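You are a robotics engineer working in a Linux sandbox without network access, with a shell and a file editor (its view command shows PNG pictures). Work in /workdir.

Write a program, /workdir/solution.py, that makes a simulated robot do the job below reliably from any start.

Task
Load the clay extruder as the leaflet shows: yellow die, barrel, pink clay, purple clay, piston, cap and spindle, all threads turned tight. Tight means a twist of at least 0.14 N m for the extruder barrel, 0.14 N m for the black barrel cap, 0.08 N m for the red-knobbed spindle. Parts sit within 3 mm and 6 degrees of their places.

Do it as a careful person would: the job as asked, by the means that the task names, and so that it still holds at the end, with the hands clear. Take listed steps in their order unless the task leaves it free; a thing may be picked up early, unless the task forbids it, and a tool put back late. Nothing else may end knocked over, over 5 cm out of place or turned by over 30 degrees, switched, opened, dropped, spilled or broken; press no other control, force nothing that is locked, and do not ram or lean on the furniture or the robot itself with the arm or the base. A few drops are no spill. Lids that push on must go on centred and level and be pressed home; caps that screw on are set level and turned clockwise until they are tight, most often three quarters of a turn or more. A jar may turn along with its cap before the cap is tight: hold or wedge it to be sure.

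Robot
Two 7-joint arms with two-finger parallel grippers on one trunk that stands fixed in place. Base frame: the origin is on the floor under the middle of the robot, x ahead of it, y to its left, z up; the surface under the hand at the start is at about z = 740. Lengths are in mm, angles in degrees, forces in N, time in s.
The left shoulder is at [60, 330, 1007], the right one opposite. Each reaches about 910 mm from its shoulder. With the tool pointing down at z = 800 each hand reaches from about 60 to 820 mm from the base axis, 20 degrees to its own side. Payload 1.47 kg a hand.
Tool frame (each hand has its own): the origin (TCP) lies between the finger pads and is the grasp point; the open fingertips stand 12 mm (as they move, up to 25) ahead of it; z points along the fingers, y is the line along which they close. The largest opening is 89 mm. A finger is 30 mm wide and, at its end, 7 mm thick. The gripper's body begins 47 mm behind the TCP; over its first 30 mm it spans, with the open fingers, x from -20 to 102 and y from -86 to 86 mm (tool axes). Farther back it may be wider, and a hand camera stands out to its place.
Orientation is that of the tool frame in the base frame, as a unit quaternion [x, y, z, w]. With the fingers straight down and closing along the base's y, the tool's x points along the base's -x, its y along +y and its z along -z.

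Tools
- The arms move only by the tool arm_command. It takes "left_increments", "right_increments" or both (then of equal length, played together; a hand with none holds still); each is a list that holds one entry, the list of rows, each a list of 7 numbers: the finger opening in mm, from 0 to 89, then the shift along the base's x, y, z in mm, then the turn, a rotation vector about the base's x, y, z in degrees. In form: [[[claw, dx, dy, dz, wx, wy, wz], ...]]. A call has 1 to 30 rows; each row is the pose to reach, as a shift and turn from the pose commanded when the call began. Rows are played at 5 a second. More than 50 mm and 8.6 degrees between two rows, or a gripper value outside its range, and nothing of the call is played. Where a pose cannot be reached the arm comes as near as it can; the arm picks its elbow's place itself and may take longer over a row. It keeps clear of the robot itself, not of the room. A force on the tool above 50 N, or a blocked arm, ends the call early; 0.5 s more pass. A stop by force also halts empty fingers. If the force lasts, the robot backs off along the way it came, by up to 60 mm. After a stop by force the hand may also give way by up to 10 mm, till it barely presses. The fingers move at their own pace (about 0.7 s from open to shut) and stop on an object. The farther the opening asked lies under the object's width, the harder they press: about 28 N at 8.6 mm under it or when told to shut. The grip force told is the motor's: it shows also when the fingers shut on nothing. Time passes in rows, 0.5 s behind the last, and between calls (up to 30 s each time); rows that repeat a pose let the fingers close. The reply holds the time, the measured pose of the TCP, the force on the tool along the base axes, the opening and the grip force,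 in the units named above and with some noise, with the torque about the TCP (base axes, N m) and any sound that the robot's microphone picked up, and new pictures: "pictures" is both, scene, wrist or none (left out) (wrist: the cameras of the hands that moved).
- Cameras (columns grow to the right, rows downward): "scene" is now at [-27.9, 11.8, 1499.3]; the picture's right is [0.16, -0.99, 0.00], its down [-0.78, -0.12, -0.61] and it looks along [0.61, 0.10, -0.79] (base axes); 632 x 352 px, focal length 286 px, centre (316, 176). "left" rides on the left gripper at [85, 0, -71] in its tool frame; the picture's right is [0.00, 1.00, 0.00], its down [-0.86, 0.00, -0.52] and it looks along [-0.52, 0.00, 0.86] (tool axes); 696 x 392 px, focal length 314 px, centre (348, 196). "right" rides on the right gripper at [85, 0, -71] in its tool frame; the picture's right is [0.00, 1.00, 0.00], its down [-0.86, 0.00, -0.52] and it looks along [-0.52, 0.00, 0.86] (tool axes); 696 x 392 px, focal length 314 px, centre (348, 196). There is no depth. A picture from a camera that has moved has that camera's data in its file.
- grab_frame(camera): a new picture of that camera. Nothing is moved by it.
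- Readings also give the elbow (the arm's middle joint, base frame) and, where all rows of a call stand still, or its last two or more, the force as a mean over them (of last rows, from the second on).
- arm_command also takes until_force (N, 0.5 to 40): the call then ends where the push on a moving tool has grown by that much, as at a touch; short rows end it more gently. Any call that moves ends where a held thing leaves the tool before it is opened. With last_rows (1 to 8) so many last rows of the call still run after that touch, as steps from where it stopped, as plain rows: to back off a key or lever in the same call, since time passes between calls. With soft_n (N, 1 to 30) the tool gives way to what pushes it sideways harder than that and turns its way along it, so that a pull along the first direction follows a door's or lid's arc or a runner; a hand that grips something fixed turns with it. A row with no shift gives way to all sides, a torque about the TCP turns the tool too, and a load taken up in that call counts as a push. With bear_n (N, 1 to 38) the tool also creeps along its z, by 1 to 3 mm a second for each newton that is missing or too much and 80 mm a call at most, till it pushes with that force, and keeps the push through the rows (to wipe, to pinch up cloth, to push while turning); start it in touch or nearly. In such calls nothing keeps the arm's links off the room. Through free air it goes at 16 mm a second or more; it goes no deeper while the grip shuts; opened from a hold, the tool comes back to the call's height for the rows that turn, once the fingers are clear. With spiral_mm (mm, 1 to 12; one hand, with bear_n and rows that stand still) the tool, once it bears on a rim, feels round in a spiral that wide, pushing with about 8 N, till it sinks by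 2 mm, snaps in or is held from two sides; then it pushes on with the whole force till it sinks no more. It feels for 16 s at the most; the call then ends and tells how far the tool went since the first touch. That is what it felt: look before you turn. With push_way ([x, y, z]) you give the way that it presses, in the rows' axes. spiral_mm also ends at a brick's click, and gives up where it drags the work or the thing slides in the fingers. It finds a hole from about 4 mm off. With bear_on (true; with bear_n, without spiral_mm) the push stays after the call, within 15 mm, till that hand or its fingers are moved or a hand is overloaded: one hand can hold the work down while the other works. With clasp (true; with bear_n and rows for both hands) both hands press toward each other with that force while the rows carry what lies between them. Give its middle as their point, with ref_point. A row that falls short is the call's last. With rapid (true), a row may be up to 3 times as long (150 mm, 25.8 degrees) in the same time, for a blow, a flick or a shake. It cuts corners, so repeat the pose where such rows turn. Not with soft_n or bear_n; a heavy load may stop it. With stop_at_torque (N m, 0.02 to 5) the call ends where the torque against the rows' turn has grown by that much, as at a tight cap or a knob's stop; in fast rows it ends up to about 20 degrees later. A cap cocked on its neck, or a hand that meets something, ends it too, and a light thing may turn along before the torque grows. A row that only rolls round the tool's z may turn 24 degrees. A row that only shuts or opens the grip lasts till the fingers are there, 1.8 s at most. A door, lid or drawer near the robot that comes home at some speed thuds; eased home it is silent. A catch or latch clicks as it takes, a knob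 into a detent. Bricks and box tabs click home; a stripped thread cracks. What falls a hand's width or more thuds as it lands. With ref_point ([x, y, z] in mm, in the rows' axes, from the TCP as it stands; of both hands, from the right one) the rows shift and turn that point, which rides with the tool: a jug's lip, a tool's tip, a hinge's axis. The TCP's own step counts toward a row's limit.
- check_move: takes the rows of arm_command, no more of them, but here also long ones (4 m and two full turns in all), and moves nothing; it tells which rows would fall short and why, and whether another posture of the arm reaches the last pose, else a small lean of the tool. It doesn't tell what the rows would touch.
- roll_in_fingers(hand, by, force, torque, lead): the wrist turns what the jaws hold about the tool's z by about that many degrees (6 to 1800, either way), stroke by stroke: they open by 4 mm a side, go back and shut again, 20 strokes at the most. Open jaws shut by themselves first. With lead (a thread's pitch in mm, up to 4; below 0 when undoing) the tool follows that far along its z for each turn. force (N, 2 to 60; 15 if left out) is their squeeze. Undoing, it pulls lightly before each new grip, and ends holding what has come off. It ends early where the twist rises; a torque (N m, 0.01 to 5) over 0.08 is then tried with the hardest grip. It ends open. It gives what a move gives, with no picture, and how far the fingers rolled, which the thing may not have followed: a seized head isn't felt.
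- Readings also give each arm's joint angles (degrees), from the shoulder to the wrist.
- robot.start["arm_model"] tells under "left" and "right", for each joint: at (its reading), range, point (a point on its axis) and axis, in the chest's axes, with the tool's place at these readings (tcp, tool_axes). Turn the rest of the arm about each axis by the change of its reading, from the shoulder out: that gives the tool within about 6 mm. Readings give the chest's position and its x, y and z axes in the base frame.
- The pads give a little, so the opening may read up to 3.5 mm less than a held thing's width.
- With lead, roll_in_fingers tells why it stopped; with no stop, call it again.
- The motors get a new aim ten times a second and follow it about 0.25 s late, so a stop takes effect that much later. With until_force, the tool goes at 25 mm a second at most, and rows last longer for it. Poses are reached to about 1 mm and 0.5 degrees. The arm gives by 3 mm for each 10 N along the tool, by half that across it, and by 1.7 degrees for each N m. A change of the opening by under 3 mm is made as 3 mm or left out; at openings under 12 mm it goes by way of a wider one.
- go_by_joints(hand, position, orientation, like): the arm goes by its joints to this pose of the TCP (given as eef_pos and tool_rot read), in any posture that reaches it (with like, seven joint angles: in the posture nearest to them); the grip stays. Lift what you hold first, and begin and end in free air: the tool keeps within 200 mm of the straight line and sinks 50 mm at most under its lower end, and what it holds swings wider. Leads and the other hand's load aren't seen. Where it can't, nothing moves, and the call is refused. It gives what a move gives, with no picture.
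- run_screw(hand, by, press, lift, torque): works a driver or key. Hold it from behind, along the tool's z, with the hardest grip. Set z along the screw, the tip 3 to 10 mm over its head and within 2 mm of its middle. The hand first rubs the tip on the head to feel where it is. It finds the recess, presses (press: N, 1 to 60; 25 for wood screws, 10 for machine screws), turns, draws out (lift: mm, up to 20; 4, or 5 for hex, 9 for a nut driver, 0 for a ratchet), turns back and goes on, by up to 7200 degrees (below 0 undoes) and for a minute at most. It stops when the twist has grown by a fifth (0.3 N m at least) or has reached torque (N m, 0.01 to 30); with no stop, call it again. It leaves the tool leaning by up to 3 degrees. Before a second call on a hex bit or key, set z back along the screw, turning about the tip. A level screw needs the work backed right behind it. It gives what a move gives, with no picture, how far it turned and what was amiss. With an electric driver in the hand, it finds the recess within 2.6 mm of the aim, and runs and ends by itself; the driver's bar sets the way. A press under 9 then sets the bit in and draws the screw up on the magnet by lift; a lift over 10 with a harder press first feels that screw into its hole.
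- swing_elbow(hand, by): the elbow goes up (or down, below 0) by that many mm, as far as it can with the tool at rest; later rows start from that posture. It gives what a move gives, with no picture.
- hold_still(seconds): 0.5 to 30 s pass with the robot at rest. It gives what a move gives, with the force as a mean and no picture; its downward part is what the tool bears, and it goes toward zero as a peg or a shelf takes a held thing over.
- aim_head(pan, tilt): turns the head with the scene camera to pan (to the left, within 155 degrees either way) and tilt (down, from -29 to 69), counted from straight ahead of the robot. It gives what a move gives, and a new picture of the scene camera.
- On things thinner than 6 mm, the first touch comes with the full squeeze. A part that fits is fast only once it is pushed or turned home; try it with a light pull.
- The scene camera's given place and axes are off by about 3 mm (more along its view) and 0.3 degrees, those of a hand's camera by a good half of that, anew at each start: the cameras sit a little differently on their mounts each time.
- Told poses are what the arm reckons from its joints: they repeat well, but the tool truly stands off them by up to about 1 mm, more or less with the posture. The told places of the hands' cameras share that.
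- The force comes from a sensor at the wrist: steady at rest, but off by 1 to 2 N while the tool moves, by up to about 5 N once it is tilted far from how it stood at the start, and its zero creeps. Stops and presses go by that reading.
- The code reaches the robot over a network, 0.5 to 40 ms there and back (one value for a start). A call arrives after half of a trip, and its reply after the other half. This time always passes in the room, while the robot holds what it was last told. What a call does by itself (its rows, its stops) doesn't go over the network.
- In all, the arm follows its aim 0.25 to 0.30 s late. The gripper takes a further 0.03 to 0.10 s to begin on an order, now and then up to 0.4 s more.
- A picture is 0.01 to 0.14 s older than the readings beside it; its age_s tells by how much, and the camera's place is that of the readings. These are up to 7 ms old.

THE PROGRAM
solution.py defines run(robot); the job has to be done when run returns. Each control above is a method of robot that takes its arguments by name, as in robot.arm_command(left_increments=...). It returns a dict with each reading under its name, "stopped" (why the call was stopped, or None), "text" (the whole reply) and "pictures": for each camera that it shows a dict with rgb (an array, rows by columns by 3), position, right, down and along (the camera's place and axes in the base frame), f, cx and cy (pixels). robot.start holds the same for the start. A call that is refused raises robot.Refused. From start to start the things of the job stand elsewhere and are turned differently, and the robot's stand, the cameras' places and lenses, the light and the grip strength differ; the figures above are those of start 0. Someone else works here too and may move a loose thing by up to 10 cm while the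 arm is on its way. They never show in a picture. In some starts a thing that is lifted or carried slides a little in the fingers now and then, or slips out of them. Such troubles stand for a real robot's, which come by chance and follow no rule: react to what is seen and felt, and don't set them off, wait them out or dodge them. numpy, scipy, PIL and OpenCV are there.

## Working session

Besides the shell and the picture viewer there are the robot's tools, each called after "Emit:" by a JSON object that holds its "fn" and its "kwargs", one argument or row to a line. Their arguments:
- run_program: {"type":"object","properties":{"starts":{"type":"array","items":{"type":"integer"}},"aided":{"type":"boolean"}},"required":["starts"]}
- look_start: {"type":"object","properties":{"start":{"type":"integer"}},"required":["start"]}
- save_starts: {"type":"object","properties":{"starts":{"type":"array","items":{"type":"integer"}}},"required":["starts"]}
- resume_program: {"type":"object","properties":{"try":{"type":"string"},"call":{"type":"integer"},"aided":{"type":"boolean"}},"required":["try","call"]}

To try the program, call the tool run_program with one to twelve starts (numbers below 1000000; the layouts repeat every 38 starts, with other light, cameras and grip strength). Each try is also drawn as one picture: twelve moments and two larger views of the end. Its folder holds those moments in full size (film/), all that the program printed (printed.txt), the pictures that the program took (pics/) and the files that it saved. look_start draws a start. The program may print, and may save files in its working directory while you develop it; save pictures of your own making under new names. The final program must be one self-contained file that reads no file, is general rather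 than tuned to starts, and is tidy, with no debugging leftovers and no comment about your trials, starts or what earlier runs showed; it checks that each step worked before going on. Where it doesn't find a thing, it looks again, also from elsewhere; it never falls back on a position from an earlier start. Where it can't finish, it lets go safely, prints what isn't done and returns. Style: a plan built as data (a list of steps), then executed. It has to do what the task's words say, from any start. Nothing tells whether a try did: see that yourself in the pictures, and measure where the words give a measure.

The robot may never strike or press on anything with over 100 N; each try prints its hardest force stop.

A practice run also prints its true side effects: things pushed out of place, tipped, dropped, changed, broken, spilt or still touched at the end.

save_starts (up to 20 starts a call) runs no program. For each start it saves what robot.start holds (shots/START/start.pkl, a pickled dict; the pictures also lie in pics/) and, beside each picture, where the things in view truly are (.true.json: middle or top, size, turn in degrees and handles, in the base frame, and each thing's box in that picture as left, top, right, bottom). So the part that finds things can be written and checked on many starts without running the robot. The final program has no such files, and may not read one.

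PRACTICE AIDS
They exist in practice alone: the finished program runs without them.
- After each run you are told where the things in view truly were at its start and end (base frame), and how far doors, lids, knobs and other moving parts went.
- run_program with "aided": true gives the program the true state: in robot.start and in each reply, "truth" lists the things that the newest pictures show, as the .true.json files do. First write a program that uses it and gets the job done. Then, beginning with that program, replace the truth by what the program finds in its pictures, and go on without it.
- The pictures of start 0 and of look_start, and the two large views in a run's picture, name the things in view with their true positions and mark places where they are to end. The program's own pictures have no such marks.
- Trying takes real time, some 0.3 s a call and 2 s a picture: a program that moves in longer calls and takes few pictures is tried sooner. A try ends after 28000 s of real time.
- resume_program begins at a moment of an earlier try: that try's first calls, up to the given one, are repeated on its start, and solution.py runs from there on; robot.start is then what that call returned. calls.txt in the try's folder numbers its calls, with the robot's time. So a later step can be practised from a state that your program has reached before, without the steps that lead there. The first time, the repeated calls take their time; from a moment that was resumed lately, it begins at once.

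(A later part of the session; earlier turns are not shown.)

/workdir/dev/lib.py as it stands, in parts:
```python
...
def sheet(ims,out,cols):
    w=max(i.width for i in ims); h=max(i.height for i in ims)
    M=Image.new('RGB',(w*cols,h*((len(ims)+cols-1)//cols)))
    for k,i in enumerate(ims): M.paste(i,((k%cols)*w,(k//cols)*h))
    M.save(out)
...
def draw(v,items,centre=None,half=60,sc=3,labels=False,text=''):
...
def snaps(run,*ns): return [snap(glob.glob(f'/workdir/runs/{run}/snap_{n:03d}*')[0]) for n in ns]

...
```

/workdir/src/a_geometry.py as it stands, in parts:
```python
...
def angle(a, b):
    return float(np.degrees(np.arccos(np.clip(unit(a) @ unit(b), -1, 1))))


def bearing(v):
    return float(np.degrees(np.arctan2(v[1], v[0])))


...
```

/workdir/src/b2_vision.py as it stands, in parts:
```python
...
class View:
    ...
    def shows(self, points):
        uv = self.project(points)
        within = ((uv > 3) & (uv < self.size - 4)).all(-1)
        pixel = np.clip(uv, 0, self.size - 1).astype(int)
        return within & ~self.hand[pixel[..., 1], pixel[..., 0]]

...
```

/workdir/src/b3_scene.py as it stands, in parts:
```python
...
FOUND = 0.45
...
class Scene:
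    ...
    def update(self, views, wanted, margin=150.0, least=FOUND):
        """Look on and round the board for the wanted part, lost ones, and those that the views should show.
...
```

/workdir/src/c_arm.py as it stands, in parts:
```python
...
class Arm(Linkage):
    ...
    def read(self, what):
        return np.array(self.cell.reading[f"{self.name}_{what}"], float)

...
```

```bash
cd /workdir; cat src/d_plan.py src/e_job.py
```

```text
# ------------------------------------------------------------ choosing grasps

AWKWARD = 300.0


class Goal(NamedTuple):
    """Where a part may be put, turned any way about the vertical."""
    pose: Pose
    cost: float = 0.0
    swing: float = 0.0      # how far the tool must be able to turn clockwise there


class Grasp(NamedTuple):
    cost: float
    arm: Arm
    tool: Pose
    hold: Pose
    width: float
    opening: float
    direct: bool


@functools.cache
def holds(part):
    """Ways for a part to lie in the fingers, as (cost, width, pitch, its pose in the tool)."""
    found = []
    for piece in part.pieces[:2]:
        width = max(2 * piece.radius, 7.5)
        tip, length = fingertip(width), piece.high - piece.low
        line = np.linspace(piece.low + 0.5, piece.high - 0.5, 80)
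        for pitch in range(-165, 181, 15):
            R = tool_axes(0, pitch).T
            depths, spacing = ((5.0, 7.5, 11.0), length / 12) if pitch % 180 else ((8.0,), length / 20)
            for depth, at in itertools.product(depths, np.arange(piece.low - 12, piece.high + 12, spacing)):
                hold = Pose(Z * (tip - depth) - R[:, 2] * at, R)
                x, _, z = (hold @ np.outer(line, Z)).T
                on_pad = line[(abs(x) < 14) & (z < tip - 1) & (z > tip - 28)]
                if len(on_pad) and np.ptp(on_pad) > 3.4:
                    local = hold.inv() @ hand_points(round(width) + 2)
                    if min(solid.distance(local).min() for solid in part.solids) > 0.4:
                        cost = (max(0, 14 - np.ptp(on_pad)) ** 2 + 0.6 * max(0, abs(on_pad.mean()) - 10)
                                + 2 * (8 - min(depth, 8)))
                        found.append((cost, width, pitch, hold))
    return found


def crowding(tool, openings, things, offsets):
    """A cost for how near the hand comes to the things, at the tool's pose and shifted by the offsets."""
    points = tool @ np.vstack([hand_points(round(opening)) for opening in openings])
    path = (points + np.array(offsets)[:, None]).reshape(-1, 3)
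    gap = np.inf
    for batch in (np.r_[points[::23], path[::61]], points, path):
        if gap > -1:
            gap = min(gap, clearance(batch, things, 10.0).min())
    return np.interp(gap, [-1, 0.5, 1.5, 2.5, 5, 10], [600, 150, 34, 18, 6, 0], left=np.inf)


def attitudes(arm, hold, goals):
    """The handiest ways for the arm to bring a part so held to the goals, as (cost, goal, axes), best first."""
    found = []
    for goal in goals:
        ways = []
        for yaw in range(0, 360, 15):
            R = turn(Z, yaw) @ goal.pose.R
            tool = Pose(goal.pose.p, R) @ hold.inv()
            lean = angle(tool.z, -Z)
            if lean <= 100:
                ends = [tool.turned(turn(Z, -by), goal.pose.p) for by in {0, goal.swing}]
                trespass = 80 * max(0, tool.z[1] * arm.side)
                ways.append((arm.strain(tool.shifted(20 * Z), *ends) + 0.3 * lean + trespass + goal.cost, goal, R))
        found += cheapest(ways)[:6]
    return cheapest(found)


def placing(arm, hold, width, choices, things):
    """The cost of the best of these choices for putting a held part down and drawing back, and the tool's pose."""
    best = np.inf, None
    for cost, goal, R in choices:
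        if cost >= best[0]:
            break
        tool = Pose(goal.pose.p, R) @ hold.inv()
        end = tool.turned(turn(Z, -goal.swing), goal.pose.p)
        cost += crowding(end, (width, width + RELEASE), things, np.outer([-15, -30, -45], end.z))
        if goal.swing and np.isfinite(cost):
            cost += crowding(tool, (width,), things, [10 * Z]) / 2
        joints = arm.posture(tool)[0] if cost < best[0] else None
        if joints is not None and arm.forearm_room(joints, things) > 15:
            best = cost, tool
    return best


def resting_goals(scene, part):
    """Places to lay a part down: the clearest spots on the board's near half."""
    spots = scene.board.pose @ np.mgrid[-110:1:20, -220:221:20, 0:1].reshape(3, -1).T
    free = clearance(spots + 12 * Z, scene.things(part, scene.table, scene.board), 150.0)
    free = np.minimum(free, scene.board.bulk[0].distance(scene.board.pose.inv() @ spots))
    merit = 2 * np.minimum(free, part.size + 60) - 0.1 * np.linalg.norm(spots - scene.stand.pose.p, axis=1)
    goals = []
    for side in (1, -1):
        k = np.argmax(merit - 500 * (side * (spots[:, 1] - scene.stand.pose.p[1]) < 0))
        for rank, tilt in enumerate(part.rests[:2]):
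            for sign, drop in itertools.product({1, -1} if tilt else {1}, (0, 3, 6)):
                pose = part.resting(spots[k] + drop * Z, turn(Y, sign * tilt))
                goals.append(Goal(pose, merit.max() - merit[k] + 400 * rank + 12 * drop))
    return goals


def choose_grasp(cell, part, goals, direct, bound=np.inf):
    """The cheapest grasp, under a bound, from which either arm can put the part at one of the goals."""
    things = cell.scene.things(part)
    frame = Pose(part.pose.p, upright_frame(part.pose.z))
    ways, options = {}, []
    for cost, width, pitch, hold in holds(part):
        if pitch not in ways:
            ways[pitch] = approaches(cell, frame, hold, goals)
        for way_cost, arm, R, choices in ways[pitch]:
            options.append((cost + way_cost, arm, Pose(frame.p, R) @ hold.inv(), width, hold, choices))
    best, placings = None, {}
    for cost, arm, tool, width, hold, choices in cheapest(options):
        if cost >= bound:
            break
        if (tool.p + fingertip(width) * tool.z)[2] - 15 * abs(tool.x[2]) < TABLE_HEIGHT + 1:
            continue
        offsets = [*np.outer([-12, -28, -STAND_OFF], tool.z), 15 * Z, 35 * Z]
        for opening, total in ((width + 16, cost), (width + 7, cost + 12)):
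            if total + placings.get((arm, hold), 0) >= bound:
                break
            total += crowding(tool, (width, opening), things, offsets)
            if total < bound and np.isfinite(arm.strain(tool.shifted(offsets[2]), tool, tool.shifted(35 * Z))):
                if (arm, hold) not in placings:
                    placings[arm, hold] = placing(arm, hold, width, choices, things)[0] - choices[0][0]
                if total + placings[arm, hold] < bound:
                    bound = total + placings[arm, hold]
                    best = Grasp(bound, arm, tool, hold, width, opening, direct)
    return best


def approaches(cell, frame, hold, goals):
    """For one pitch of the tool to the part: who can come at it from which side, and at what cost."""
    found = []
    for arm in cell.arms:
        sides = []
        for roll in range(0, 360, 15):
            R = frame.R @ turn(Z, roll)
            tool = Pose(frame.p, R @ hold.R.T).nudged([0, 0, -15, 0, 0, 0])
            lean, skew = angle(tool.z, -Z), abs(90 - angle(tool.y, Z))
            if lean < 62 and skew < 35:
                sides.append((arm.strain(tool) + 0.3 * lean + skew + cell.whim(), R))
        choices = cheapest(sides) and attitudes(arm, hold, goals)
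        if choices:
            found += [(cost + choices[0][0], arm, R, choices) for cost, R in sides]
    return found

# ------------------------------------------------------------------- the plan

class Step(NamedTuple):
    """One part to load. Heights are those of its middle over the stand's boss."""
    part: str
    entry: float            # where it is let go
    seat: float             # where it ends
    finish: str = ""        # the method of Cell that takes it from the one to the other
    squeeze: float = OPEN   # how far under the part's width the fingers are told to close
    push: float = 0.0       # the most force to enter it with, if it is a push fit
    swing: float = 0.0      # the turn that starts its thread before it is let go
    lead: float = 0.0       # the pitch of its thread
    twist: float = 0.0      # what counts as tight
    either_way: bool = False


PLAN = [
    Step("yellow die", entry=3.2, seat=2, either_way=True),
    Step("barrel", entry=36, seat=30, finish="screw", lead=2, twist=0.14),
    Step("pink clay", entry=77, seat=19, squeeze=5, either_way=True),
    Step("purple clay", entry=77, seat=41, squeeze=5, either_way=True),
    Step("piston", entry=74, seat=60, finish="press", push=34, either_way=True),
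    Step("cap", entry=77, seat=71, finish="screw", lead=2, twist=0.14),
    Step("spindle", entry=113, seat=103, finish="screw", swing=40, lead=3, twist=0.08),
]

# The rounds of a survey: how far round the board it searches, the poorest fit that is worth a closer look,
# and where each hand looks, as x and y to its own side.
SURVEYS = [(150, FOUND, [(660, 150), (500, 210)]),
           (250, FOUND, [(690, 330), (640, 20), (450, 30), (470, 360)]),
           (400, 0.75 * FOUND, [(560, 420), (720, 200), (560, 100), (420, 220)])]
ATTEMPTS = 12
TWIST_MARGIN = 1.4


# ------------------------------------------------------------------- the work

class Cell:
    """The robot at its work place."""

    def __init__(self, robot):
        self.robot, self.reading = robot, robot.start
        self.scene = Scene()
        self.arms = [Arm(self, "left"), Arm(self, "right")]
        self.random = np.random.default_rng(0)
        self.setbacks = 0

    def call(self, control, **arguments):
        try:
            self.reading = getattr(self.robot, control)(**arguments)
        except self.robot.Refused as refusal:
            raise Refusal(f"{control} was refused: {refusal}") from None
        return self.reading

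    def whim(self):
        """A random cost that grows with each setback, so that a retry goes about it differently."""
        return self.random.uniform(0, 15 * self.setbacks)

    def nearest_arm(self, point):
        return min(self.arms, key=lambda arm: np.linalg.norm(point - arm.shoulder))

    # Looking

    def survey(self, part):
        """Look over the work top, from more and more places, until the part is found."""
        scene = self.scene
        for margin, least, places in SURVEYS:
            views = []
            for arm in self.arms:
                arm.grip(OPEN)
                for x, y in places:
                    arm.travel(arm.viewpoint(np.array([x, y * arm.side, TABLE_HEIGHT]), 400, 0, 31))
                    views.append(arm.look())
            if scene.find_fixtures(views):
                scene.update(views, part, margin, least)
                if part.pose:
                    return
        raise Failed(f"the {part.name} is nowhere to be seen")

    def locate(self, part):
        """Measure a loose part from close by."""
        for _ in range(3):
            if not part.pose:
                self.survey(part)
            expected, points = part.pose.p, part.pose @ part.corners[::11]
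            views = self.nearest_arm(expected).view_pair(points, (24, 12, 42), self.scene.things(part))
            self.scene.update(views, part)
            if part.pose and np.linalg.norm(part.pose.p - expected) < 40:
                return
        raise Failed(f"the {part.name} does not show from close by")

    def watch(self, arm):
        """The other hand measures a held part, and the extruder under it, from the side."""
        scene, part, hand = self.scene, arm.part, arm.hand()
        part.pose = arm.pose @ arm.hold
        skin = part.pose @ part.skin
        points = np.r_[skin[np.linspace(0, len(skin) - 1, 24, dtype=int)], scene.rim(20)]
        views = arm.other.view_pair(points, (85, 70, 55), [hand])
        scene.find_extruder(views, [hand, part])
        for view in views:
            view.screens = [hand, scene.stand]
        fits = []
        for sag, tip in ((0, 0), (6, 0), (12, 0), (0, -7), (0, 7), (4, -18), (4, 18)):
            guess = part.pose.turned(turn(arm.pose.y, tip), arm.pose @ (18 * Z)).shifted(-sag * Z)
            pose, quality = fit(part.pieces, guess, views, [3, 1, 3, 0.3, 0.5 + abs(tip) / 3, 0.3], axes=arm.pose.R)
            fits.append((pose, quality - 0.04 * bool(sag or tip)))
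        pose, quality = best_fit(fits)
        if quality < 0.3:
            raise Failed(f"the {part.name} does not show in the fingers")
        arm.hold = arm.pose.inv() @ pose

    def inspect(self, step):
        """Look at the extruder. Returns how high the part is over its seat, or None if it is not in."""
        scene, part = self.scene, self.scene.parts[step.part]
        part.pose = scene.on_axis(step.entry)
        arm = self.nearest_arm(part.pose.p)
        views = arm.view_pair(part.pose @ part.corners[::11], (66, 54, 78), [])
        scene.find_extruder(views, [part])
        sinks = step.seat < scene.top
        for view in views:
            view.screens = [scene.stand]
            view.hand |= view.cover(scene.rim(11)) & sinks
        guesses = [scene.on_axis(height) for height in {step.entry, step.seat}]
        guesses += [scene.on_axis(step.entry + 4).turned(turn(heading(way), 20)) for way in range(0, 360, 90)]
        fits = [rated_fit(part.pieces, guess, views, [4, 4, 4, 5, 5, 20]) for guess in guesses]
        pose, quality = best_fit((pose, quality - 0.005 * angle(pose.z, Z)) for pose, quality in fits)
        local = scene.stand.pose.inv() @ pose
        seated = (np.hypot(*local.p[:2]) < 2.5 and angle(local.z, Z) < 7
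                  and step.seat - 2.5 < local.p[2] < step.entry + 2.8)
        if quality + 0.12 * seated > FOUND and (local @ part.corners)[:, 2].max() > scene.top + 3:
            part.pose = pose
            return local.p[2] - step.seat if seated else None
        part.pose = scene.on_axis(step.seat) if sinks and scene.bore_shows(part, views) else None
        return 0.0 if part.pose else None

    # Fetching

    def goals(self, step):
        upright = self.scene.on_axis(step.entry)
        poses = [upright, upright.flipped()][:1 + step.either_way]
        return [Goal(pose, swing=step.swing) for pose in poses]

    def fetch(self, step, just_seen):
        """Get the part into a hand in such a way that it can be put in, if need be by laying it anew."""
        part = self.scene.parts[step.part]
        for again in range(4):
            if again or not just_seen:
                self.locate(part)
            grasp = choose_grasp(self, part, self.goals(step), True, AWKWARD)
            if not grasp:
                grasp = choose_grasp(self, part, resting_goals(self.scene, part), False)
                bound = grasp.cost + AWKWARD / 2 if grasp else np.inf
                grasp = choose_grasp(self, part, self.goals(step), True, bound) or grasp
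            if not grasp:
                raise Failed(f"there is no way to grasp the {part.name}")
            self.pick(part, grasp, step.squeeze)
            if grasp.direct:
                return grasp.arm
            self.lay_down(grasp.arm)
        raise Failed(f"the {part.name} does not come to lie handily")

    def pick(self, part, grasp, squeeze):
        arm, tool = grasp.arm, grasp.tool
        arm.grip(grasp.opening)
        arm.travel(tool.shifted(-STAND_OFF * tool.z))
        quality = rated_fit(part.pieces, part.pose, [arm.look()], [0.5, 0.5, 0, 0, 0, 0], reaches=(4, 3, 2))[1]
        if quality < 0.2 and self.setbacks % 3 < 2:  # the view may just be poor: every third attempt goes by touch
            raise Failed(f"the {part.name} is no longer where it was")
        if arm.approach(tool) > 3:
            raise Failed(f"the fingers met something on the way to the {part.name}")
        arm.grip(grasp.width - squeeze)
        if not arm.gripping() or not -3.5 < arm.width - grasp.width < 2.2:
            raise Failed(f"the fingers did not close on the {part.name}")
        arm.part, arm.hold = part, arm.pose.inv() @ tool @ grasp.hold
        arm.lift(35)

    def placement(self, arm, goals):
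        """The tool's pose that puts what the hand holds at one of the goals."""
        tool = placing(arm, arm.hold, arm.width, attitudes(arm, arm.hold, goals), self.scene.things(arm.part))[1]
        if not tool:
            raise Failed(f"the {arm.part.name} cannot be put there as it is held")
        return tool

    def lay_down(self, arm):
        """Put what the hand holds on a clear spot of the board."""
        tool = self.placement(arm, resting_goals(self.scene, arm.part))
        arm.travel(tool.shifted(25 * Z))
        arm.approach(tool.shifted(-Z))
        arm.release()

    # Putting in

    def insert(self, arm, step):
        """Bring the held part over the extruder, measure how it stands to it, and enter it."""
        scene, part = self.scene, arm.part
        rise = scene.top + 7 - part.corners[:, 2].min() - step.entry
        over = False
        for tries in range(8):
            if not over:
                arm.travel(self.placement(arm, self.goals(step)).shifted((rise + 3) * Z))
            self.watch(arm)
            held = arm.pose @ arm.hold
            upright = swing(held.z * np.sign(held.z[2]), Z)
            target = scene.on_axis(step.entry).p + 0.45 * np.sqrt(tries) * heading(137 * tries)
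            tool = arm.pose.turned(upright, held.p).shifted(target - held.p)
            way = arm.pose.way_to(tool.shifted(rise * Z))
            over = np.linalg.norm(way[:3]) < 20 and np.linalg.norm(way[3:]) < 15
            if not over:
                continue
            arm.move(tool.shifted(rise * Z), rest=1)
            if np.linalg.norm(way[:2]) < 6 and np.linalg.norm(way[3:]) < 5 and self.enter(arm, tool, step):
                arm.other.park()
                return arm.release()
            arm.lift(tool.p[2] + rise - arm.pose.p[2])
        self.lay_down(arm)
        if part.ends_alike:
            part.pose = part.pose.flipped()
        raise Failed(f"the {part.name} does not go in this way round")

    def enter(self, arm, tool, step):
        """Lower the part until the tool is at that pose. Tells whether it went in."""
        arm.tare()
        short = arm.push(tool, FORCES[0], soft_n=1)
        if 1 < short < 7 and step.push:
            short = arm.push(tool, step.push, soft_n=1)
        if short > 2.5:
            return False
        if not step.swing:
            return True
        arm.other.park()
        rows = np.outer(np.linspace(0.1, 1, 10), [0, 0, 0, 0, 0, -step.swing])
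        arm.bear(3, rows, ref_point=(arm.pose.R @ arm.hold.p).tolist())
        if arm.held_fast():
            return True
        arm.lift(10)
        arm.move(tool.shifted(10 * Z))
        return False

    # Finishing

    def screw(self, step):
        """Turn the entered part from above until it is tight."""
        scene, part = self.scene, self.scene.parts[step.part]
        piece = part.pieces[0]
        width = 2 * piece.radius
        tips = part.pose.p[2] + max(piece.low + 2.5, piece.high - 24)
        place = np.r_[part.pose.p[:2], tips + fingertip(width)]
        arm = self.nearest_arm(place)
        tool = Pose(place, tool_axes(arm.outward(place) + 90))
        arm.grip(width + 16)
        arm.travel(tool.shifted(STAND_OFF * Z))
        arm.tare()
        if arm.approach(tool) > 3:
            raise Failed(f"the fingers met something on the way to the {part.name}")
        arm.grip(0)
        if abs(arm.width - width + 2) > 4:
            raise Failed(f"the fingers did not close on the {part.name}")
        tight = arm.tighten(TWIST_MARGIN * step.twist, step.lead)
        arm.release()
        above_seat = self.inspect(step)
        if not tight or above_seat is None or above_seat > 3:
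            raise Failed(f"the {part.name} is not screwed home")

    def press(self, step):
        """Push the entered part flush with the tips of the shut fingers, then home with their corner."""
        scene, part = self.scene, self.scene.parts[step.part]
        mouth, home = scene.on_axis(scene.top).p, scene.on_axis(step.seat + part.pieces[0].high).p
        arm = self.nearest_arm(mouth)
        arm.grip(0)
        for goal, pitch, edge in ((mouth, 0, 0), (home, 42, -15)):
            axes = tool_axes(arm.outward(mouth), pitch)
            tool = Pose(goal - axes @ [edge, 0, fingertip(0)], axes)
            arm.travel(tool.shifted(25 * Z))
            arm.tare()
            short = arm.push(tool, step.push)
            arm.glide(30 * Z, stride=10)
            if short > 2:
                raise Failed(f"the {part.name} does not go home")
        if self.inspect(step) != 0 and part.pose:
            raise Failed(f"the {part.name} still sticks out")

    # Running the plan

    def recover(self):
        """Leave both hands empty and clear of everything."""
        for arm in sorted(self.arms, key=lambda arm: bool(arm.part)):
            if arm.part:
                try:
                    arm.lift(20)
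                    self.lay_down(arm)
                except Failed:
                    arm.set_down()
            elif arm.room(arm.pose, arm.surroundings()) < 12:
                arm.release()

    def load(self, step):
        """Carry out one step; after a setback, look how things stand and go on from there."""
        part, brought = self.scene.parts[step.part], False
        for self.setbacks in range(ATTEMPTS):
            try:
                self.recover()
                brought = brought and (not part.pose or part.pose.p[2] > BOSS_HEIGHT - 10)
                if not brought or self.inspect(step) is None:
                    arm = self.fetch(step, just_seen=brought and part.pose)
                    brought = True
                    self.insert(arm, step)
                    if self.inspect(step) is None:
                        raise Failed(f"the {part.name} does not sit right")
                if step.finish:
                    getattr(self, step.finish)(step)
                return self.scene.mount(part, step.seat)
            except Failed as trouble:
                print(f"Setback: {trouble}.")
        raise Failed(f"the {part.name} could not be loaded")

    def withdraw(self):
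        self.recover()
        for arm in self.arms:
            arm.park()


def run(robot):
    cell, left = Cell(robot), list(PLAN)
    try:
        while left:
            cell.load(left[0])
            print(f"Loaded: {left.pop(0).part}.")
    except Failed as trouble:
        print(f"Giving up: {trouble}. Not done: {', '.join(step.part for step in left)}.")
    try:
        cell.withdraw()
    except Failed as trouble:
        print(f"The arms are not parked: {trouble}.")
```

```bash
cd /workdir; cat dev/g4.py; echo ------; cat dev/f3.py; echo ------; cat dev/f4.py; echo -----; cat dev/f5.py; echo -----; cat dev/lib.py; echo ----; cat dev/dbg.py; echo ----; cat dev/x4.py; cat mk mkd; ls runs | tail -40
```

```text
exec(open('/workdir/dev/lib.py').read())
import os
def after(run,call,n):
    out=[]
    for f in sorted(glob.glob(f'/workdir/runs/{run}/snap_*')):
        if pickle.load(open(f,'rb'))['call']>call: out.append(f)
        if len(out)==n: break
    return out
if __name__=='__main__':
    ims=[]
    for run,call,c in(('043_start229',351,[575,106,775]),('043_start232',144,[650,110,790])):
        fs=after(run,call,14); print([os.path.basename(f)[5:-4] for f in fs])
        for f in fs[:6]:
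            v=snap(f); ims.append(draw(v,[],centre=c,half=85,sc=1.5,text=os.path.basename(f)[5:-4]))
    fs=after('043_start237',300,4); print(fs)
    for f in fs:
        v=snap(f); ims.append(draw(v,[],centre=[575,-49,885],half=42,sc=3,text=os.path.basename(f)[5:-4]))
    sheet(ims,'v/a.png',6)
------
exec(open('/workdir/dev/f1.py').read().split("if __name__")[0])
import sys
for r in sys.argv[1:]:
    V=load_run(r); vs=V['survey'][:4]; T=truth(r.split('start')[1])
    for v in vs:
        for t in v.s['truth'] or []: T[t['name']]=t
    S=Scene(); t0=time.time(); ok=S.find_fixtures(vs)
    b=np.array(T['brown work board']['centre'])
    if not ok: print(r,'FIXTURES',S.board.pose,S.leaflet.pose,S.stand.pose); continue
    print(r[5:],(S.board.pose.p-b)[:2].round(),(S.stand.pose.p-b+[20,0,0])[:2].round(),end='|')
    S.update(vs,list(S.parts.values()))
    print(''.join(rep(p,T,3.5) for p in S.parts.values()),'%.0fs'%(time.time()-t0),flush=True)
------
# offline test of close looks: python dev/f4.py run...
exec(open('/workdir/dev/lib.py').read())
import sys
NAME={'yellow die':'yellow hair die','barrel':'extruder barrel','pink clay':'pink clay slug','purple clay':'purple clay slug','piston':'brass piston','cap':'black barrel cap','spindle':'red-knobbed spindle','green die':'green rope die','red die':'red ribbon die'}
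def pairs(run,tag):
    fs=sorted(glob.glob(f'/workdir/runs/{run}/snap_*')); k=0
    while k<len(fs)-1:
        if fs[k].endswith(tag+'.pkl') and fs[k+1].endswith(tag+'.pkl'):
            yield k,[snap(fs[k]),snap(fs[k+1])]; k+=2
        else: k+=1
if __name__=='__main__':
  for run in sys.argv[1:]:
    out=[]
    for k,vs in pairs(run,'locate'):
        S=vs[0].S; T=vs[1].T; want=S.parts[[s.part for s in PLAN if s.part in S.parts][0]]
        before={n:p.pose for n,p in S.parts.items()}
        S.update(vs,want)
        for n,p in S.parts.items():
            if p.pose is before[n] and p is not want: continue
            t=T[NAME[n]]; c=np.array(t['centre']); vis=sum(bool(v.shows(c[None])[0]) for v in vs)
            if not p.pose:
                if vis==2: out.append(f'[{k}:{n}{"*"*(p is want)} LOST]')
                continue
            e=np.linalg.norm(p.pose.p-c); tl=angle(p.pose.z,Z); de=min(abs(tl-t['tilt']),abs(180-tl-t['tilt']))
            if e>(2 if p is want else 6) or (de>5 and p is want): out.append(f'[{k}:{n}{"*"*(p is want)} e{e:.1f} t{tl:.0f}/{t["tilt"]} q{p.quality:.2f} vis{vis}]')
    print(run,' '.join(out),flush=True)
-----
# offline test of inspect: python dev/f5.py run...
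exec(open('/workdir/dev/f4.py').read().split("if __name__")[0])
class FA:
    def view_pair(s,*a): return s.vs
_bf=best_fit
def best_fit(fits):
    fits=list(fits); r=_bf(fits)
    if sys._getframe(1).f_code.co_name in('inspect',): LF[:]=fits
    return r
LF=[]
if __name__=='__main__':
  for run in sys.argv[1:]:
    for k,vs in pairs(run,'inspect'):
        S=vs[0].S; T=vs[1].T; step=[s for s in PLAN if s.part in S.parts][0]
        c=Cell.__new__(Cell); c.scene=S; a=FA(); a.vs=vs; c.nearest_arm=lambda p:a
        try: r=c.inspect(step)
        except Failed as e: r=str(e)
        t=T[NAME[step.part]]; p=S.parts[step.part].pose
        b=_bf(LF); loc=S.stand.pose.inv()@b[0]
        print(run[4:],k,step.part,'r',r if r is None or isinstance(r,str) else round(r,1),'true h %.0f t%d'%(t['centre'][2]-817-step.seat,t['tilt']),'| off%.1f t%.1f h%.1f'%(np.hypot(*loc.p[:2]),angle(loc.z,Z),loc.p[2]-step.seat),' '.join('%.2f'%q for _,q in LF),flush=True)
-----
import pickle,glob,json,time
from PIL import Image, ImageDraw
for f in sorted(glob.glob('/workdir/src/*.py')): exec(compile(open(f).read(),f,'exec'))
exec(open('/workdir/dev/qual.py').read())
CAMERA_MOUNT = Pose([85, 0, -71], turn(Y, -31.13) @ turn(Z, 90))
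np.set_printoptions(precision=2, suppress=True, linewidth=200)
PAL=np.array([[120,110,100],[200,220,255],[0,100,200],[255,230,0],[255,130,200],[150,60,255],[255,0,0],[0,200,0],[200,110,30],[0,0,0],[255,255,255],[200,200,170],[40,60,40]],np.uint8)
def sheet(ims,out,cols):
    w=max(i.width for i in ims); h=max(i.height for i in ims)
    M=Image.new('RGB',(w*cols,h*((len(ims)+cols-1)//cols)))
    for k,i in enumerate(ims): M.paste(i,((k%cols)*w,(k//cols)*h))
    M.save(out)
def truth(st):
    return {t['name']:t for c in('left','right','scene') for t in json.load(open(f'/workdir/shots/{int(st)%38}/pics/000_{c}.true.json'))['things']}
def load_run(r):
    V={}; mount={}; cast={}
    for f in sorted(glob.glob(r+'/snap*'))[:4]:
        s=pickle.load(open(f,'rb')); h=s['hand']; tag=f.split('_')[-1][:-4]
        if h not in mount: mount[h]=Pose(*s['mount']) if s.get('cast') is not None else calibrate(s['pic'],CAMERA_MOUNT,88.8)
        v=View(s['pic'],Pose(*s['pose']),mount[h],s['width'],cast.get(h)); cast[h]=v.cast; v.s=s
        V.setdefault(tag,[]).append(v)
    return V
def draw(v,items,centre=None,half=60,sc=3,labels=False,text=''):
    c=v.project(np.array(centre if centre is not None else items[0][1].p)).round().astype(int)
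    im=Image.fromarray(PAL[v.labels] if labels else v.rgb.astype('uint8')).crop((c[0]-half,c[1]-half,c[0]+half,c[1]+half)).resize((int(2*half*sc),)*2,Image.BICUBIC)
    d=ImageDraw.Draw(im)
    for pieces,pose in items:
        for pts,n,_ in v.outline(pieces,pose):
            for u in (v.project(pts)-c+half+.5)*sc: d.rectangle([u[0]-.5,u[1]-.5,u[0]+.4,u[1]+.4],fill=(0,255,0))
    d.text((2,2),text,fill=(255,255,0))
    return im
class FakeCell:
    def __init__(s,st=0):
        s.reading=pickle.load(open(f'/workdir/shots/{st}/start.pkl','rb')); s.robot=s; s.start=s.reading
def snap(f):
    s=pickle.load(open(f,'rb')); v=View(s['pic'],Pose(*s['pose']),Pose(*s['mount']),s['width'],s['cast']); v.s=s
    S=Scene(); PP=lambda p: p and Pose(*p)
    S.stand.pose=PP(s['stand']); S.board.pose,S.leaflet.pose=map(PP,s['fixtures'])
    for st in PLAN:
        if st.part not in s['parts']: S.mount(S.parts[st.part],st.seat)
    for n,p in s['parts'].items(): S.parts[n].pose=PP(p)
    v.S=S; v.T={t['name']:t for t in s['truth']}
    return v
def snaps(run,*ns): return [snap(glob.glob(f'/workdir/runs/{run}/snap_{n:03d}*')[0]) for n in ns]

@functools.cache
def new_mounts(run):
    """the mounts as the present calibration gives them"""
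    out={}
    for h in('left','right'):
        ss=[]
        for f in sorted(glob.glob(f'/workdir/runs/{run}/snap_00*')):
            s=pickle.load(open(f,'rb'))
            if s['hand']==h and len(ss)<2: ss.append(s)
        rgb=np.max([np.array(Image.open(f'/workdir/runs/{run}/pics/000_{h}.png').convert('RGB'))]+[s['pic']['rgb'] for s in ss],0)
        p=ss[0]['pic']; told=Pose(*ss[0]['pose']).inv()@Pose(p['position'],Rotation.from_matrix(np.c_[p['right'],p['down'],p['along']]).as_matrix())
        out[h]=calibrate({**p,'rgb':rgb},told,ss[1]['width']); out[h+'old']=Pose(*ss[1]['mount'])
    return out
_snap=snap
def snap(f):
    v=_snap(f); v.camera=v.tool@new_mounts(f.split('/')[-2])[v.s['hand']]; return v
----

# ---- development wrapper
import pickle, time, os, sys
np.set_printoptions(precision=1, suppress=True, linewidth=200)
NAME={'yellow die':'yellow hair die','barrel':'extruder barrel','pink clay':'pink clay slug','purple clay':'purple clay slug','piston':'brass piston','cap':'black barrel cap','spindle':'red-knobbed spindle','green die':'green rope die','red die':'red ribbon die'}
G=dict(n=0,calls=0,T={},tag='survey',cell=None)
def log(*a):
    with open('log.txt','a') as f: print('[%d %.0fs cpu%.0f]'%(G['calls'],G['cell'].reading['time'],time.process_time()),*a,file=f)
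def tr(name):
    t=G['T'].get(NAME.get(name,name)); return t and (t['centre'],t['tilt'])
def ps(p): return None if p is None else '%s t%.1f'%(p.p,angle(p.z,Z))
def wrap(cls,name,after=None,tag=False):
    f=getattr(cls,name) if cls else globals()[name]
    def g(*a,**k):
        old=G['tag']
        if tag: G['tag']=name
        try: r=f(*a,**k)
        except Failed as e:
            if tag: log('FAILED in',name,e)
            raise
        finally: G['tag']=old
        if after: after(r,*a,**k)
        return r
    if cls: setattr(cls,name,g)
    else: globals()[name]=g
def on_call(r,c,control,**k):
    G['calls']+=1
    for t in r.get('truth') or []: G['T'][t['name']]=t
    if r.get('pictures'):
        h=next(iter(r['pictures'])); a=[a for a in c.arms if a.name==h][0]; G['pic']=r['pictures'][h]
    if control=='roll_in_fingers': log('   roll',[l for l in r['text'].split('\n') if l.startswith(('fingers','stopped','strokes'))])
    if 'bear_n' in k or G['tag'] in('held_fast','enter','press','push') or G['tag']=='tighten' and r[('left' if 'left_increments' in k else 'right')+'_grip_force']>5:
        h=k.get('hand') or ('left' if 'left_increments' in k else 'right')
        log('     ',G['tag'],k.get('bear_n',''),np.array(r[h+'_eef_pos']),'F',np.array(r[h+'_wrist_force']),'M',r[h+'_torque'],'w',r[h+'_gripper_width'],(r['stopped'] or '')[:25])
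    elif r['stopped']: log('      stop',G['tag'],control,r['stopped'][:90])
    if 'other arm' in r['text'] or 'arm on' in r['text']: log('      CONTACT',r['stopped'])
    for l in r['text'].split('\n'):
        if any(w in l for w in('sound','thud','click','crack','short')): log('      TEXT',l[:200])
def on_look(v,a):
    S=a.cell.scene
    pickle.dump(dict(pic=G['pic'],truth=list(G['T'].values()),pose=(a.pose.p,a.pose.R),width=a.width,hand=a.name,mount=(a.mount.p,a.mount.R),cast=a.cast,
        stand=S.stand.pose and (S.stand.pose.p,S.stand.pose.R),parts={n:p.pose and (p.pose.p,p.pose.R) for n,p in S.parts.items()},
        fixtures=[t.pose and (t.pose.p,t.pose.R) for t in (S.board,S.leaflet)],
        other=(a.other.pose.p,a.other.pose.R,a.other.width,a.other.part and (a.other.hold.p,a.other.hold.R)),call=G['calls']),open('snap_%03d_%s.pkl'%(G['n'],G['tag']),'wb')); G['n']+=1
_call=Cell.call
def _c(c,control,**k):
    try: return _call(c,control,**k)
    except Refusal as e:
        log('REFUSED',e,k,c.reading[k.get('hand','left')+'_joint angles'],c.reading[k.get('hand','left')+'_eef_pos']); raise
Cell.call=_c
wrap(Cell,'call',on_call); wrap(Arm,'look',on_look)
wrap(Cell,'survey',lambda r,c,p: log('survey',{n:(p.pose and '%.2f'%p.quality) for n,p in c.scene.parts.items()},'stand',ps(c.scene.stand.pose),'leaf',ps(c.scene.leaflet.pose)),True)
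wrap(Cell,'locate',lambda r,c,p: log('locate',p.name,ps(p.pose),'q%.2f'%p.quality,'true',tr(p.name),'lost',[n for n,p in c.scene.parts.items() if not p.pose]),True)
def on_grasp(g,c,part,goals,direct,bound=0):
    if not g: return log('grasp NONE',direct)
    h=g.tool.inv()@part.pose; log('grasp',direct,'%s c%.0f lean%.0f pit%.0f w%.0f o%.0f h%s'%(g.arm.name,g.cost,angle(g.tool.z,-Z),angle(h.z,-Z),g.width,g.opening-g.width,h.p))
wrap(None,'choose_grasp',on_grasp)
wrap(Cell,'pick',lambda r,c,p,g,s: log('picked',p.name,'w',g.arm.width,g.arm.read('grip_force'),'hold',g.arm.hold.p,g.arm.hold.z*57.3),True)
wrap(Cell,'watch',lambda r,c,a: log('watch',ps(a.pose@a.hold),'true',tr(a.part.name),'hold',a.hold.p,a.hold.z*57.3,'stand',c.scene.stand.pose.p,tr('extruder stand')),True)
wrap(Cell,'inspect',lambda r,c,s: log('inspect',r,ps(c.scene.parts[s.part].pose),'true',tr(s.part),'stand',c.scene.stand.pose.p),True)
wrap(Cell,'enter',lambda r,c,a,t,s: log('enter',r,a.pose.p-t.p),True)
for n in('lay_down','screw','press','recover','insert'): wrap(Cell,n,None,True)
wrap(Arm,'tighten',lambda r,*a: log('tighten',r),True); wrap(Arm,'held_fast',lambda r,*a: log('held_fast',r),True)
wrap(Arm,'travel',None); _tr=Arm.travel
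def _travel(a,*g):
    old=G['tag']; G['tag']='travel'
    try: return _tr(a,*g)
    finally: G['tag']=old
Arm.travel=_travel
_bf=best_fit
def best_fit(fits):
    fits=list(fits); r=_bf(fits)
    if sys._getframe(1).f_code.co_name in('watch','inspect'): log('   fits',' '.join('%.2f'%q for _,q in fits))
    return r
_rf=rated_fit
def rated_fit(pieces,pose,*a,**k):
    r=_rf(pieces,pose,*a,**k)
    if sys._getframe(1).f_code.co_name=='pick': log('   stand-off q%.2f'%r[1],r[0].p-pose.p)
    return r
def P(p): return p and (p.p,p.R)
_load=Cell.load
def _l(c,step):
    G['cell']=c; S=c.scene; k=[s.part for s in PLAN0].index(step.part)
    pickle.dump(dict(k=k,G={x:G[x] for x in('n','calls','T')},arms=[(P(a.mount),a.cast,a.opening) for a in c.arms],
        poses={t.name:P(t.pose) for t in (S.board,S.leaflet,S.stand,*S.parts.values())}),open('state_%d.pkl'%k,'wb'))
    log('==== STEP',k,step.part); _load(c,step)
    if step.part==globals().get('LAST'): raise Failed('dev stop')
Cell.load=_l; PLAN0=list(PLAN)
_init=Cell.__init__
def _i(c,robot):
    if robot.start['time']>1:
        d=pickle.load(open('/workdir/shots/0/start.pkl','rb')); robot.start['pictures']=d['pictures']; robot.start.setdefault('arm_model',d['arm_model'])
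    _init(c,robot); G['cell']=c
    if robot.start['time']>1:
        d=pickle.load(open(RESUME,'rb')); G.update(d['G']); S=c.scene
        for a,(m,cast,o) in zip(c.arms,d['arms']): a.mount=Pose(*m); a.cast=cast; a.opening=o; a.backdrops=[0]*3
        for t in (S.board,S.leaflet,S.stand,*S.parts.values()): t.pose=d['poses'].get(t.name) and Pose(*d['poses'][t.name])
        for s in PLAN0[:d['k']]: S.mount(S.parts[s.part],s.seat)
        PLAN[:]=PLAN0[d['k']:]
Cell.__init__=_i
----

_tp=Arm.take_posture; DROP={}
def _tp2(a,pose,joints):
    if a.part:
        if 'rng' not in G: G['rng']=np.random.default_rng(int(np.asarray(a.cell.robot.start['pictures']['scene']['rgb']).sum()))
        n=a.part.name
        if n not in DROP: DROP[n]=G['rng'].choice([0,1,2,99],p=[.3,.17,.08,.45])
        DROP[n]-=1
        if DROP[n]==-1:
            log('DROP',n,'at',(a.pose@a.hold).p); print('DROP',n)
            a.cell.call('arm_command',**{a.name+'_increments':[[[a.width+14,0,0,0,0,0,0]]*4]})
            a.opening=0.0; a.play(STILL)
    return _tp(a,pose,joints)
Arm.take_posture=_tp2
#!/bin/bash
# ./mk [dev files...] : solution.py = src/*.py (or $SRC) + the given files
cd /workdir; cat ${SRC:-src/*.py} "$@" > solution.py; python -m py_compile solution.py && wc -l solution.py
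#!/bin/bash
cd /workdir; ./mk dev/qual.py dev/dbg.py "$@"
035_start180
035_start181
035_start182
035_start183
035_start184
035_start186
035_start187
035_start188
035_start198
035_start206
036_start180
037_start180
038_start180
039_start180
040_start181
041_start1001
041_start1002
041_start1003
041_start1004
041_start1005
041_start1006
041_start1007
041_start1008
041_start1009
041_start1010
041_start1011
041_start1012
042_start1012
043_start228
043_start229
043_start230
043_start231
043_start232
043_start233
043_start234
043_start235
043_start237
043_start238
043_start239
043_start240
```

```bash
cd /workdir; cp -r src old/src_043; ls runs/043_start232 | grep snap | sed -n 18,60p | tr '\n' ' '; grep -n "DROP\|locate\|survey\|FAILED" runs/043_start232/log.txt | head -30 | cut -c1-260; cat dev/qual.py; cat dev/sub.py
```

```text
snap_017_watch.pkl snap_018_inspect.pkl snap_019_inspect.pkl snap_020_locate.pkl snap_021_locate.pkl snap_022_pick.pkl snap_023_inspect.pkl snap_024_inspect.pkl snap_025_survey.pkl snap_026_survey.pkl snap_027_survey.pkl snap_028_survey.pkl snap_029_survey.pkl snap_030_survey.pkl snap_031_survey.pkl snap_032_survey.pkl snap_033_survey.pkl snap_034_survey.pkl snap_035_survey.pkl snap_036_survey.pkl snap_037_survey.pkl snap_038_survey.pkl snap_039_survey.pkl snap_040_survey.pkl snap_041_survey.pkl snap_042_survey.pkl snap_043_survey.pkl snap_044_survey.pkl snap_045_locate.pkl snap_046_locate.pkl snap_047_survey.pkl snap_048_survey.pkl snap_049_survey.pkl snap_050_survey.pkl snap_051_survey.pkl snap_052_survey.pkl snap_053_survey.pkl snap_054_survey.pkl snap_055_survey.pkl snap_056_survey.pkl snap_057_survey.pkl snap_058_survey.pkl snap_059_survey.pkl 2:[26 40s cpu12] survey {'yellow die': '0.70', 'barrel': '0.68', 'pink clay': '0.76', 'purple clay':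 '0.79', 'piston': '0.80', 'cap': '0.82', 'spindle': '0.69', 'green die': '0.74', 'red die': '0.87'} stand [575.8 100.2 817. ] t0.0 leaf [783.7 116.8 740. ] t22
3:[38 73s cpu14] locate yellow die [593.2 227.  754.9] t0.0 q0.84 true ([593.0, 227.0, 754.0], 0) lost []
7:[47 111s cpu35] DROP yellow die at [592.7 227.  862.1]
9:[49 116s cpu35] FAILED in insert the yellow die slipped out of the fingers
12:[79 163s cpu47] survey {'yellow die': '0.76', 'barrel': '0.77', 'pink clay': '0.81', 'purple clay': '0.80', 'piston': '0.85', 'cap': '0.88', 'spindle': '0.70', 'green die': '0.78', 'red die': '0.00'} stand [575.8  99.7 817. ] t0.0 leaf [784.6 116.5 740. ] t
13:[91 195s cpu49] locate yellow die [592.  227.1 755.1] t0.0 q0.88 true ([592.0, 227.0, 754.0], 0) lost []
25:[133 290s cpu78] locate barrel [722.  151.3 768.6] t96.0 q0.84 true ([722.0, 151.0, 768.0], 96) lost []
29:[142 313s cpu80] DROP barrel at [669.5 131.4 898.7]
31:[144 317s cpu80] FAILED in insert the barrel slipped out of the fingers
34:[242 481s cpu119] survey {'barrel': '0.61', 'pink clay': '0.83', 'purple clay': '0.78', 'piston': '0.78', 'cap': '0.86', 'spindle': '0.75', 'green die': '0.83', 'red die': '0.83'} stand [575.9 100.  817. ] t0.0 leaf [783.2 114.9 740. ] t22.0
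35:[343 671s cpu154] survey {'barrel': '0.59', 'pink clay': '0.82', 'purple clay': '0.77', 'piston': '0.71', 'cap': '0.82', 'spindle': '0.72', 'green die': '0.75', 'red die': '0.79'} stand [576.   99.9 817. ] t0.0 leaf [783.2 115.3 740. ] t22.0
36:[444 858s cpu190] survey {'barrel': '0.61', 'pink clay': '0.81', 'purple clay': '0.74', 'piston': '0.73', 'cap': '0.82', 'spindle': '0.70', 'green die': '0.75', 'red die': '0.76'} stand [575.9 100.1 817. ] t0.0 leaf [783.4 115.3 740. ] t22.0
37:[452 888s cpu192] FAILED in locate the barrel does not show from close by
40:[553 1058s cpu225] survey {'barrel': '0.58', 'pink clay': '0.85', 'purple clay': '0.83', 'piston': '0.77', 'cap': '0.88', 'spindle': '0.76', 'green die': '0.80', 'red die': '0.79'} stand [576.2 100.3 817. ] t0.0 leaf [783.1 115.6 740. ] t22.0
41:[652 1241s cpu259] survey {'barrel': '0.51', 'pink clay': '0.81', 'purple clay': '0.75', 'piston': '0.74', 'cap': '0.81', 'spindle': '0.71', 'green die': '0.81', 'red die': '0.82'} stand [576.2  99.7 817. ] t0.0 leaf [783.3 115.3 740. ] t22.0
42:[751 1420s cpu291] survey {'barrel': '0.60', 'pink clay': '0.84', 'purple clay': '0.80', 'piston': '0.73', 'cap': '0.86', 'spindle': '0.69', 'green die': '0.81', 'red die': '0.80'} stand [575.9  99.9 817. ] t0.0 leaf [783.1 115.1 740. ] t22.0
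43:[759 1450s cpu293] FAILED in locate the barrel does not show from close by
46:[860 1626s cpu325] survey {'barrel': '0.53', 'pink clay': '0.82', 'purple clay': '0.75', 'piston': '0.74', 'cap': '0.79', 'spindle': '0.68', 'green die': '0.79', 'red die': '0.78'} stand [575.6  99.5 817. ] t0.0 leaf [782.9 115.  740. ] t22.0
47:[960 1806s cpu356] survey {'barrel': '0.60', 'pink clay': '0.83', 'purple clay': '0.83', 'piston': '0.76', 'cap': '0.85', 'spindle': '0.73', 'green die': '0.80', 'red die': '0.80'} stand [575.8  99.9 817. ] t0.0 leaf [783.2 115.4 740. ] t22.0
48:[1061 1980s cpu386] survey {'barrel': '0.51', 'pink clay': '0.86', 'purple clay': '0.77', 'piston': '0.77', 'cap': '0.88', 'spindle': '0.70', 'green die': '0.80', 'red die': '0.82'} stand [576.   99.7 817. ] t0.0 leaf [783.  115.1 740. ] t22.0
49:[1069 2010s cpu387] FAILED in locate the barrel does not show from close by
52:[1168 2183s cpu422] survey {'barrel': '0.53', 'pink clay': '0.83', 'purple clay': '0.79', 'piston': '0.75', 'cap': '0.85', 'spindle': '0.69', 'green die': '0.83', 'red die': '0.83'} stand [575.9 100.1 817. ] t0.0 leaf [783.6 115.2 740. ] t22.0
53:[1269 2366s cpu454] survey {'barrel': '0.59', 'pink clay': '0.86', 'purple clay': '0.82', 'piston': '0.74', 'cap': '0.86', 'spindle': '0.69', 'green die': '0.78', 'red die': '0.83'} stand [576.1 100.2 817. ] t0.0 leaf [783.  114.7 740. ] t22.0
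54:[1368 2546s cpu486] survey {'barrel': '0.60', 'pink clay': '0.80', 'purple clay': '0.72', 'piston': '0.71', 'cap': '0.81', 'spindle': '0.65', 'green die': '0.75', 'red die': '0.77'} stand [576.   99.6 817. ] t0.0 leaf [782.7 115.  740. ] t22.0
55:[1375 2572s cpu487] FAILED in locate the barrel does not show from close by
58:[1472 2738s cpu518] survey {'barrel': '0.51', 'pink clay': '0.78', 'purple clay': '0.76', 'piston': '0.72', 'cap': '0.77', 'spindle': '0.72', 'green die': '0.76', 'red die': '0.76'} stand [575.7  99.9 817. ] t0.0 leaf [782.8 114.9 740. ] t22.0
59:[1570 2912s cpu550] survey {'barrel': '0.57', 'pink clay': '0.86', 'purple clay': '0.80', 'piston': '0.78', 'cap': '0.87', 'spindle': '0.67', 'green die': '0.80', 'red die': '0.82'} stand [575.9  99.8 817. ] t0.0 leaf [782.9 114.8 740. ] t22.0
60:[1669 3090s cpu579] survey {'barrel': '0.51', 'pink clay': '0.85', 'purple clay': '0.82', 'piston': '0.75', 'cap': '0.84', 'spindle': '0.77', 'green die': '0.82', 'red die': '0.82'} stand [575.9  99.9 817. ] t0.0 leaf [783.1 115.8 740. ] t22.0
61:[1677 3116s cpu580] FAILED in locate the barrel does not show from close by
64:[1777 3286s cpu611] survey {'barrel': '0.59', 'pink clay': '0.87', 'purple clay': '0.81', 'piston': '0.73', 'cap': '0.86', 'spindle': '0.76', 'green die': '0.81', 'red die': '0.80'} stand [575.9 100.2 817. ] t0.0 leaf [783.3 115.5 740. ] t22.0
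# dev only: note the best quality of each part in update()
_cand=Scene.candidates
def _cd(s,part,above):
    r=_cand(s,part,above); part.fits=r; return r
Scene.candidates=_cd
def _q(p):
    f=[q for pose,q in getattr(p,'fits',[]) if p.pose and np.allclose(pose.p,p.pose.p)]
    return f[0] if f else 0
Thing.quality=property(_q)
def sub(p,*pairs):
    p='/workdir/src/'+p if '/' not in p else p
    s=open(p).read()
    for a,b in pairs:
        assert s.count(a)==1,(p,a,s.count(a))
        s=s.replace(a,b)
    open(p,'w').write(s)
```

```bash
cd /workdir; cat > dev/g5.py <<'E'
exec(open('/workdir/dev/lib.py').read())
run='043_start232'
ims=[]
for ns,margin,least in ((range(25,29),150,FOUND),(range(29,37),250,FOUND),(range(37,45),400,.75*FOUND)):
    vs=snaps(run,*ns); S=vs[0].S; p=S.parts['barrel']; p.pose=None; t0=time.time()
    S.update(vs,p,margin,least)
    print(ns,'%.0fs'%(time.time()-t0),p.pose and (p.pose.p,angle(p.pose.z,Z),bearing(p.pose.z)),p.quality,vs[-1].T['extruder barrel'])
    for pose,q in sorted(p.fits,key=lambda f:-f[1])[:5]: print('   ',pose.p,'%.0f %.0f q%.2f'%(angle(pose.z,Z),bearing(pose.z),q))
    if p.pose:
        for v in vs:
            if v.shows(p.pose.p[None])[0]: ims.append(draw(v,[(p.pieces,p.pose)],half=60,sc=2.5))
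sheet(ims[:15],'v/a.png',5)
E
python dev/g5.py
```

```text
range(25, 29) 7s None 0 {'name': 'extruder barrel', 'centre': [667.0, 110.0, 791.0], 'size': [42.0, 42.0, 84.0], 'yaw': -93.0, 'tilt': 51, 'foot_top_z': [747.0, 836.0]}
    [803.33 244.13 782.01] 180 99 q0.26
    [677.78 126.16 767.89] 97 -43 q0.22
    [807.37 246.88 782.  ] 0 -160 q0.22
    [812.28 300.88 782.01] 0 -144 q0.21
    [680.88 132.24 767.98] 93 116 q0.21
range(29, 37) 8s None 0 {'name': 'extruder barrel', 'centre': [667.0, 110.0, 791.0], 'size': [42.0, 42.0, 84.0], 'yaw': -93.0, 'tilt': 51, 'foot_top_z': [747.0, 836.0]}
    [811.45 303.34 782.03] 0 -103 q0.31
    [803.45 304.03 782.01] 180 -11 q0.23
    [692.97 111.68 791.  ] 0 -87 q0.22
    [671.83 114.58 776.8 ] 99 152 q0.20
    [673.2  127.01 767.85] 96 131 q0.19
range(37, 45) 10s (array([ 870.31, -519.98,  782.01]), 0.0, 163.59950554005903) 0.5115698464936128 {'name': 'extruder barrel', 'centre': [667.0, 110.0, 791.0], 'size': [42.0, 42.0, 84.0], 'yaw': -93.0, 'tilt': 51, 'foot_top_z': [747.0, 836.0]}
    [ 870.31 -519.98  782.01] 0 164 q0.51
    [ 867.07 -513.96  782.  ] 180 -162 q0.45
    [ 885.38 -503.76  758.87] 96 -175 q0.41
    [ 876.44 -537.15  758.88] 96 114 q0.35
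    [ 876.27 -540.63  758.84] 96 -74 q0.27
```

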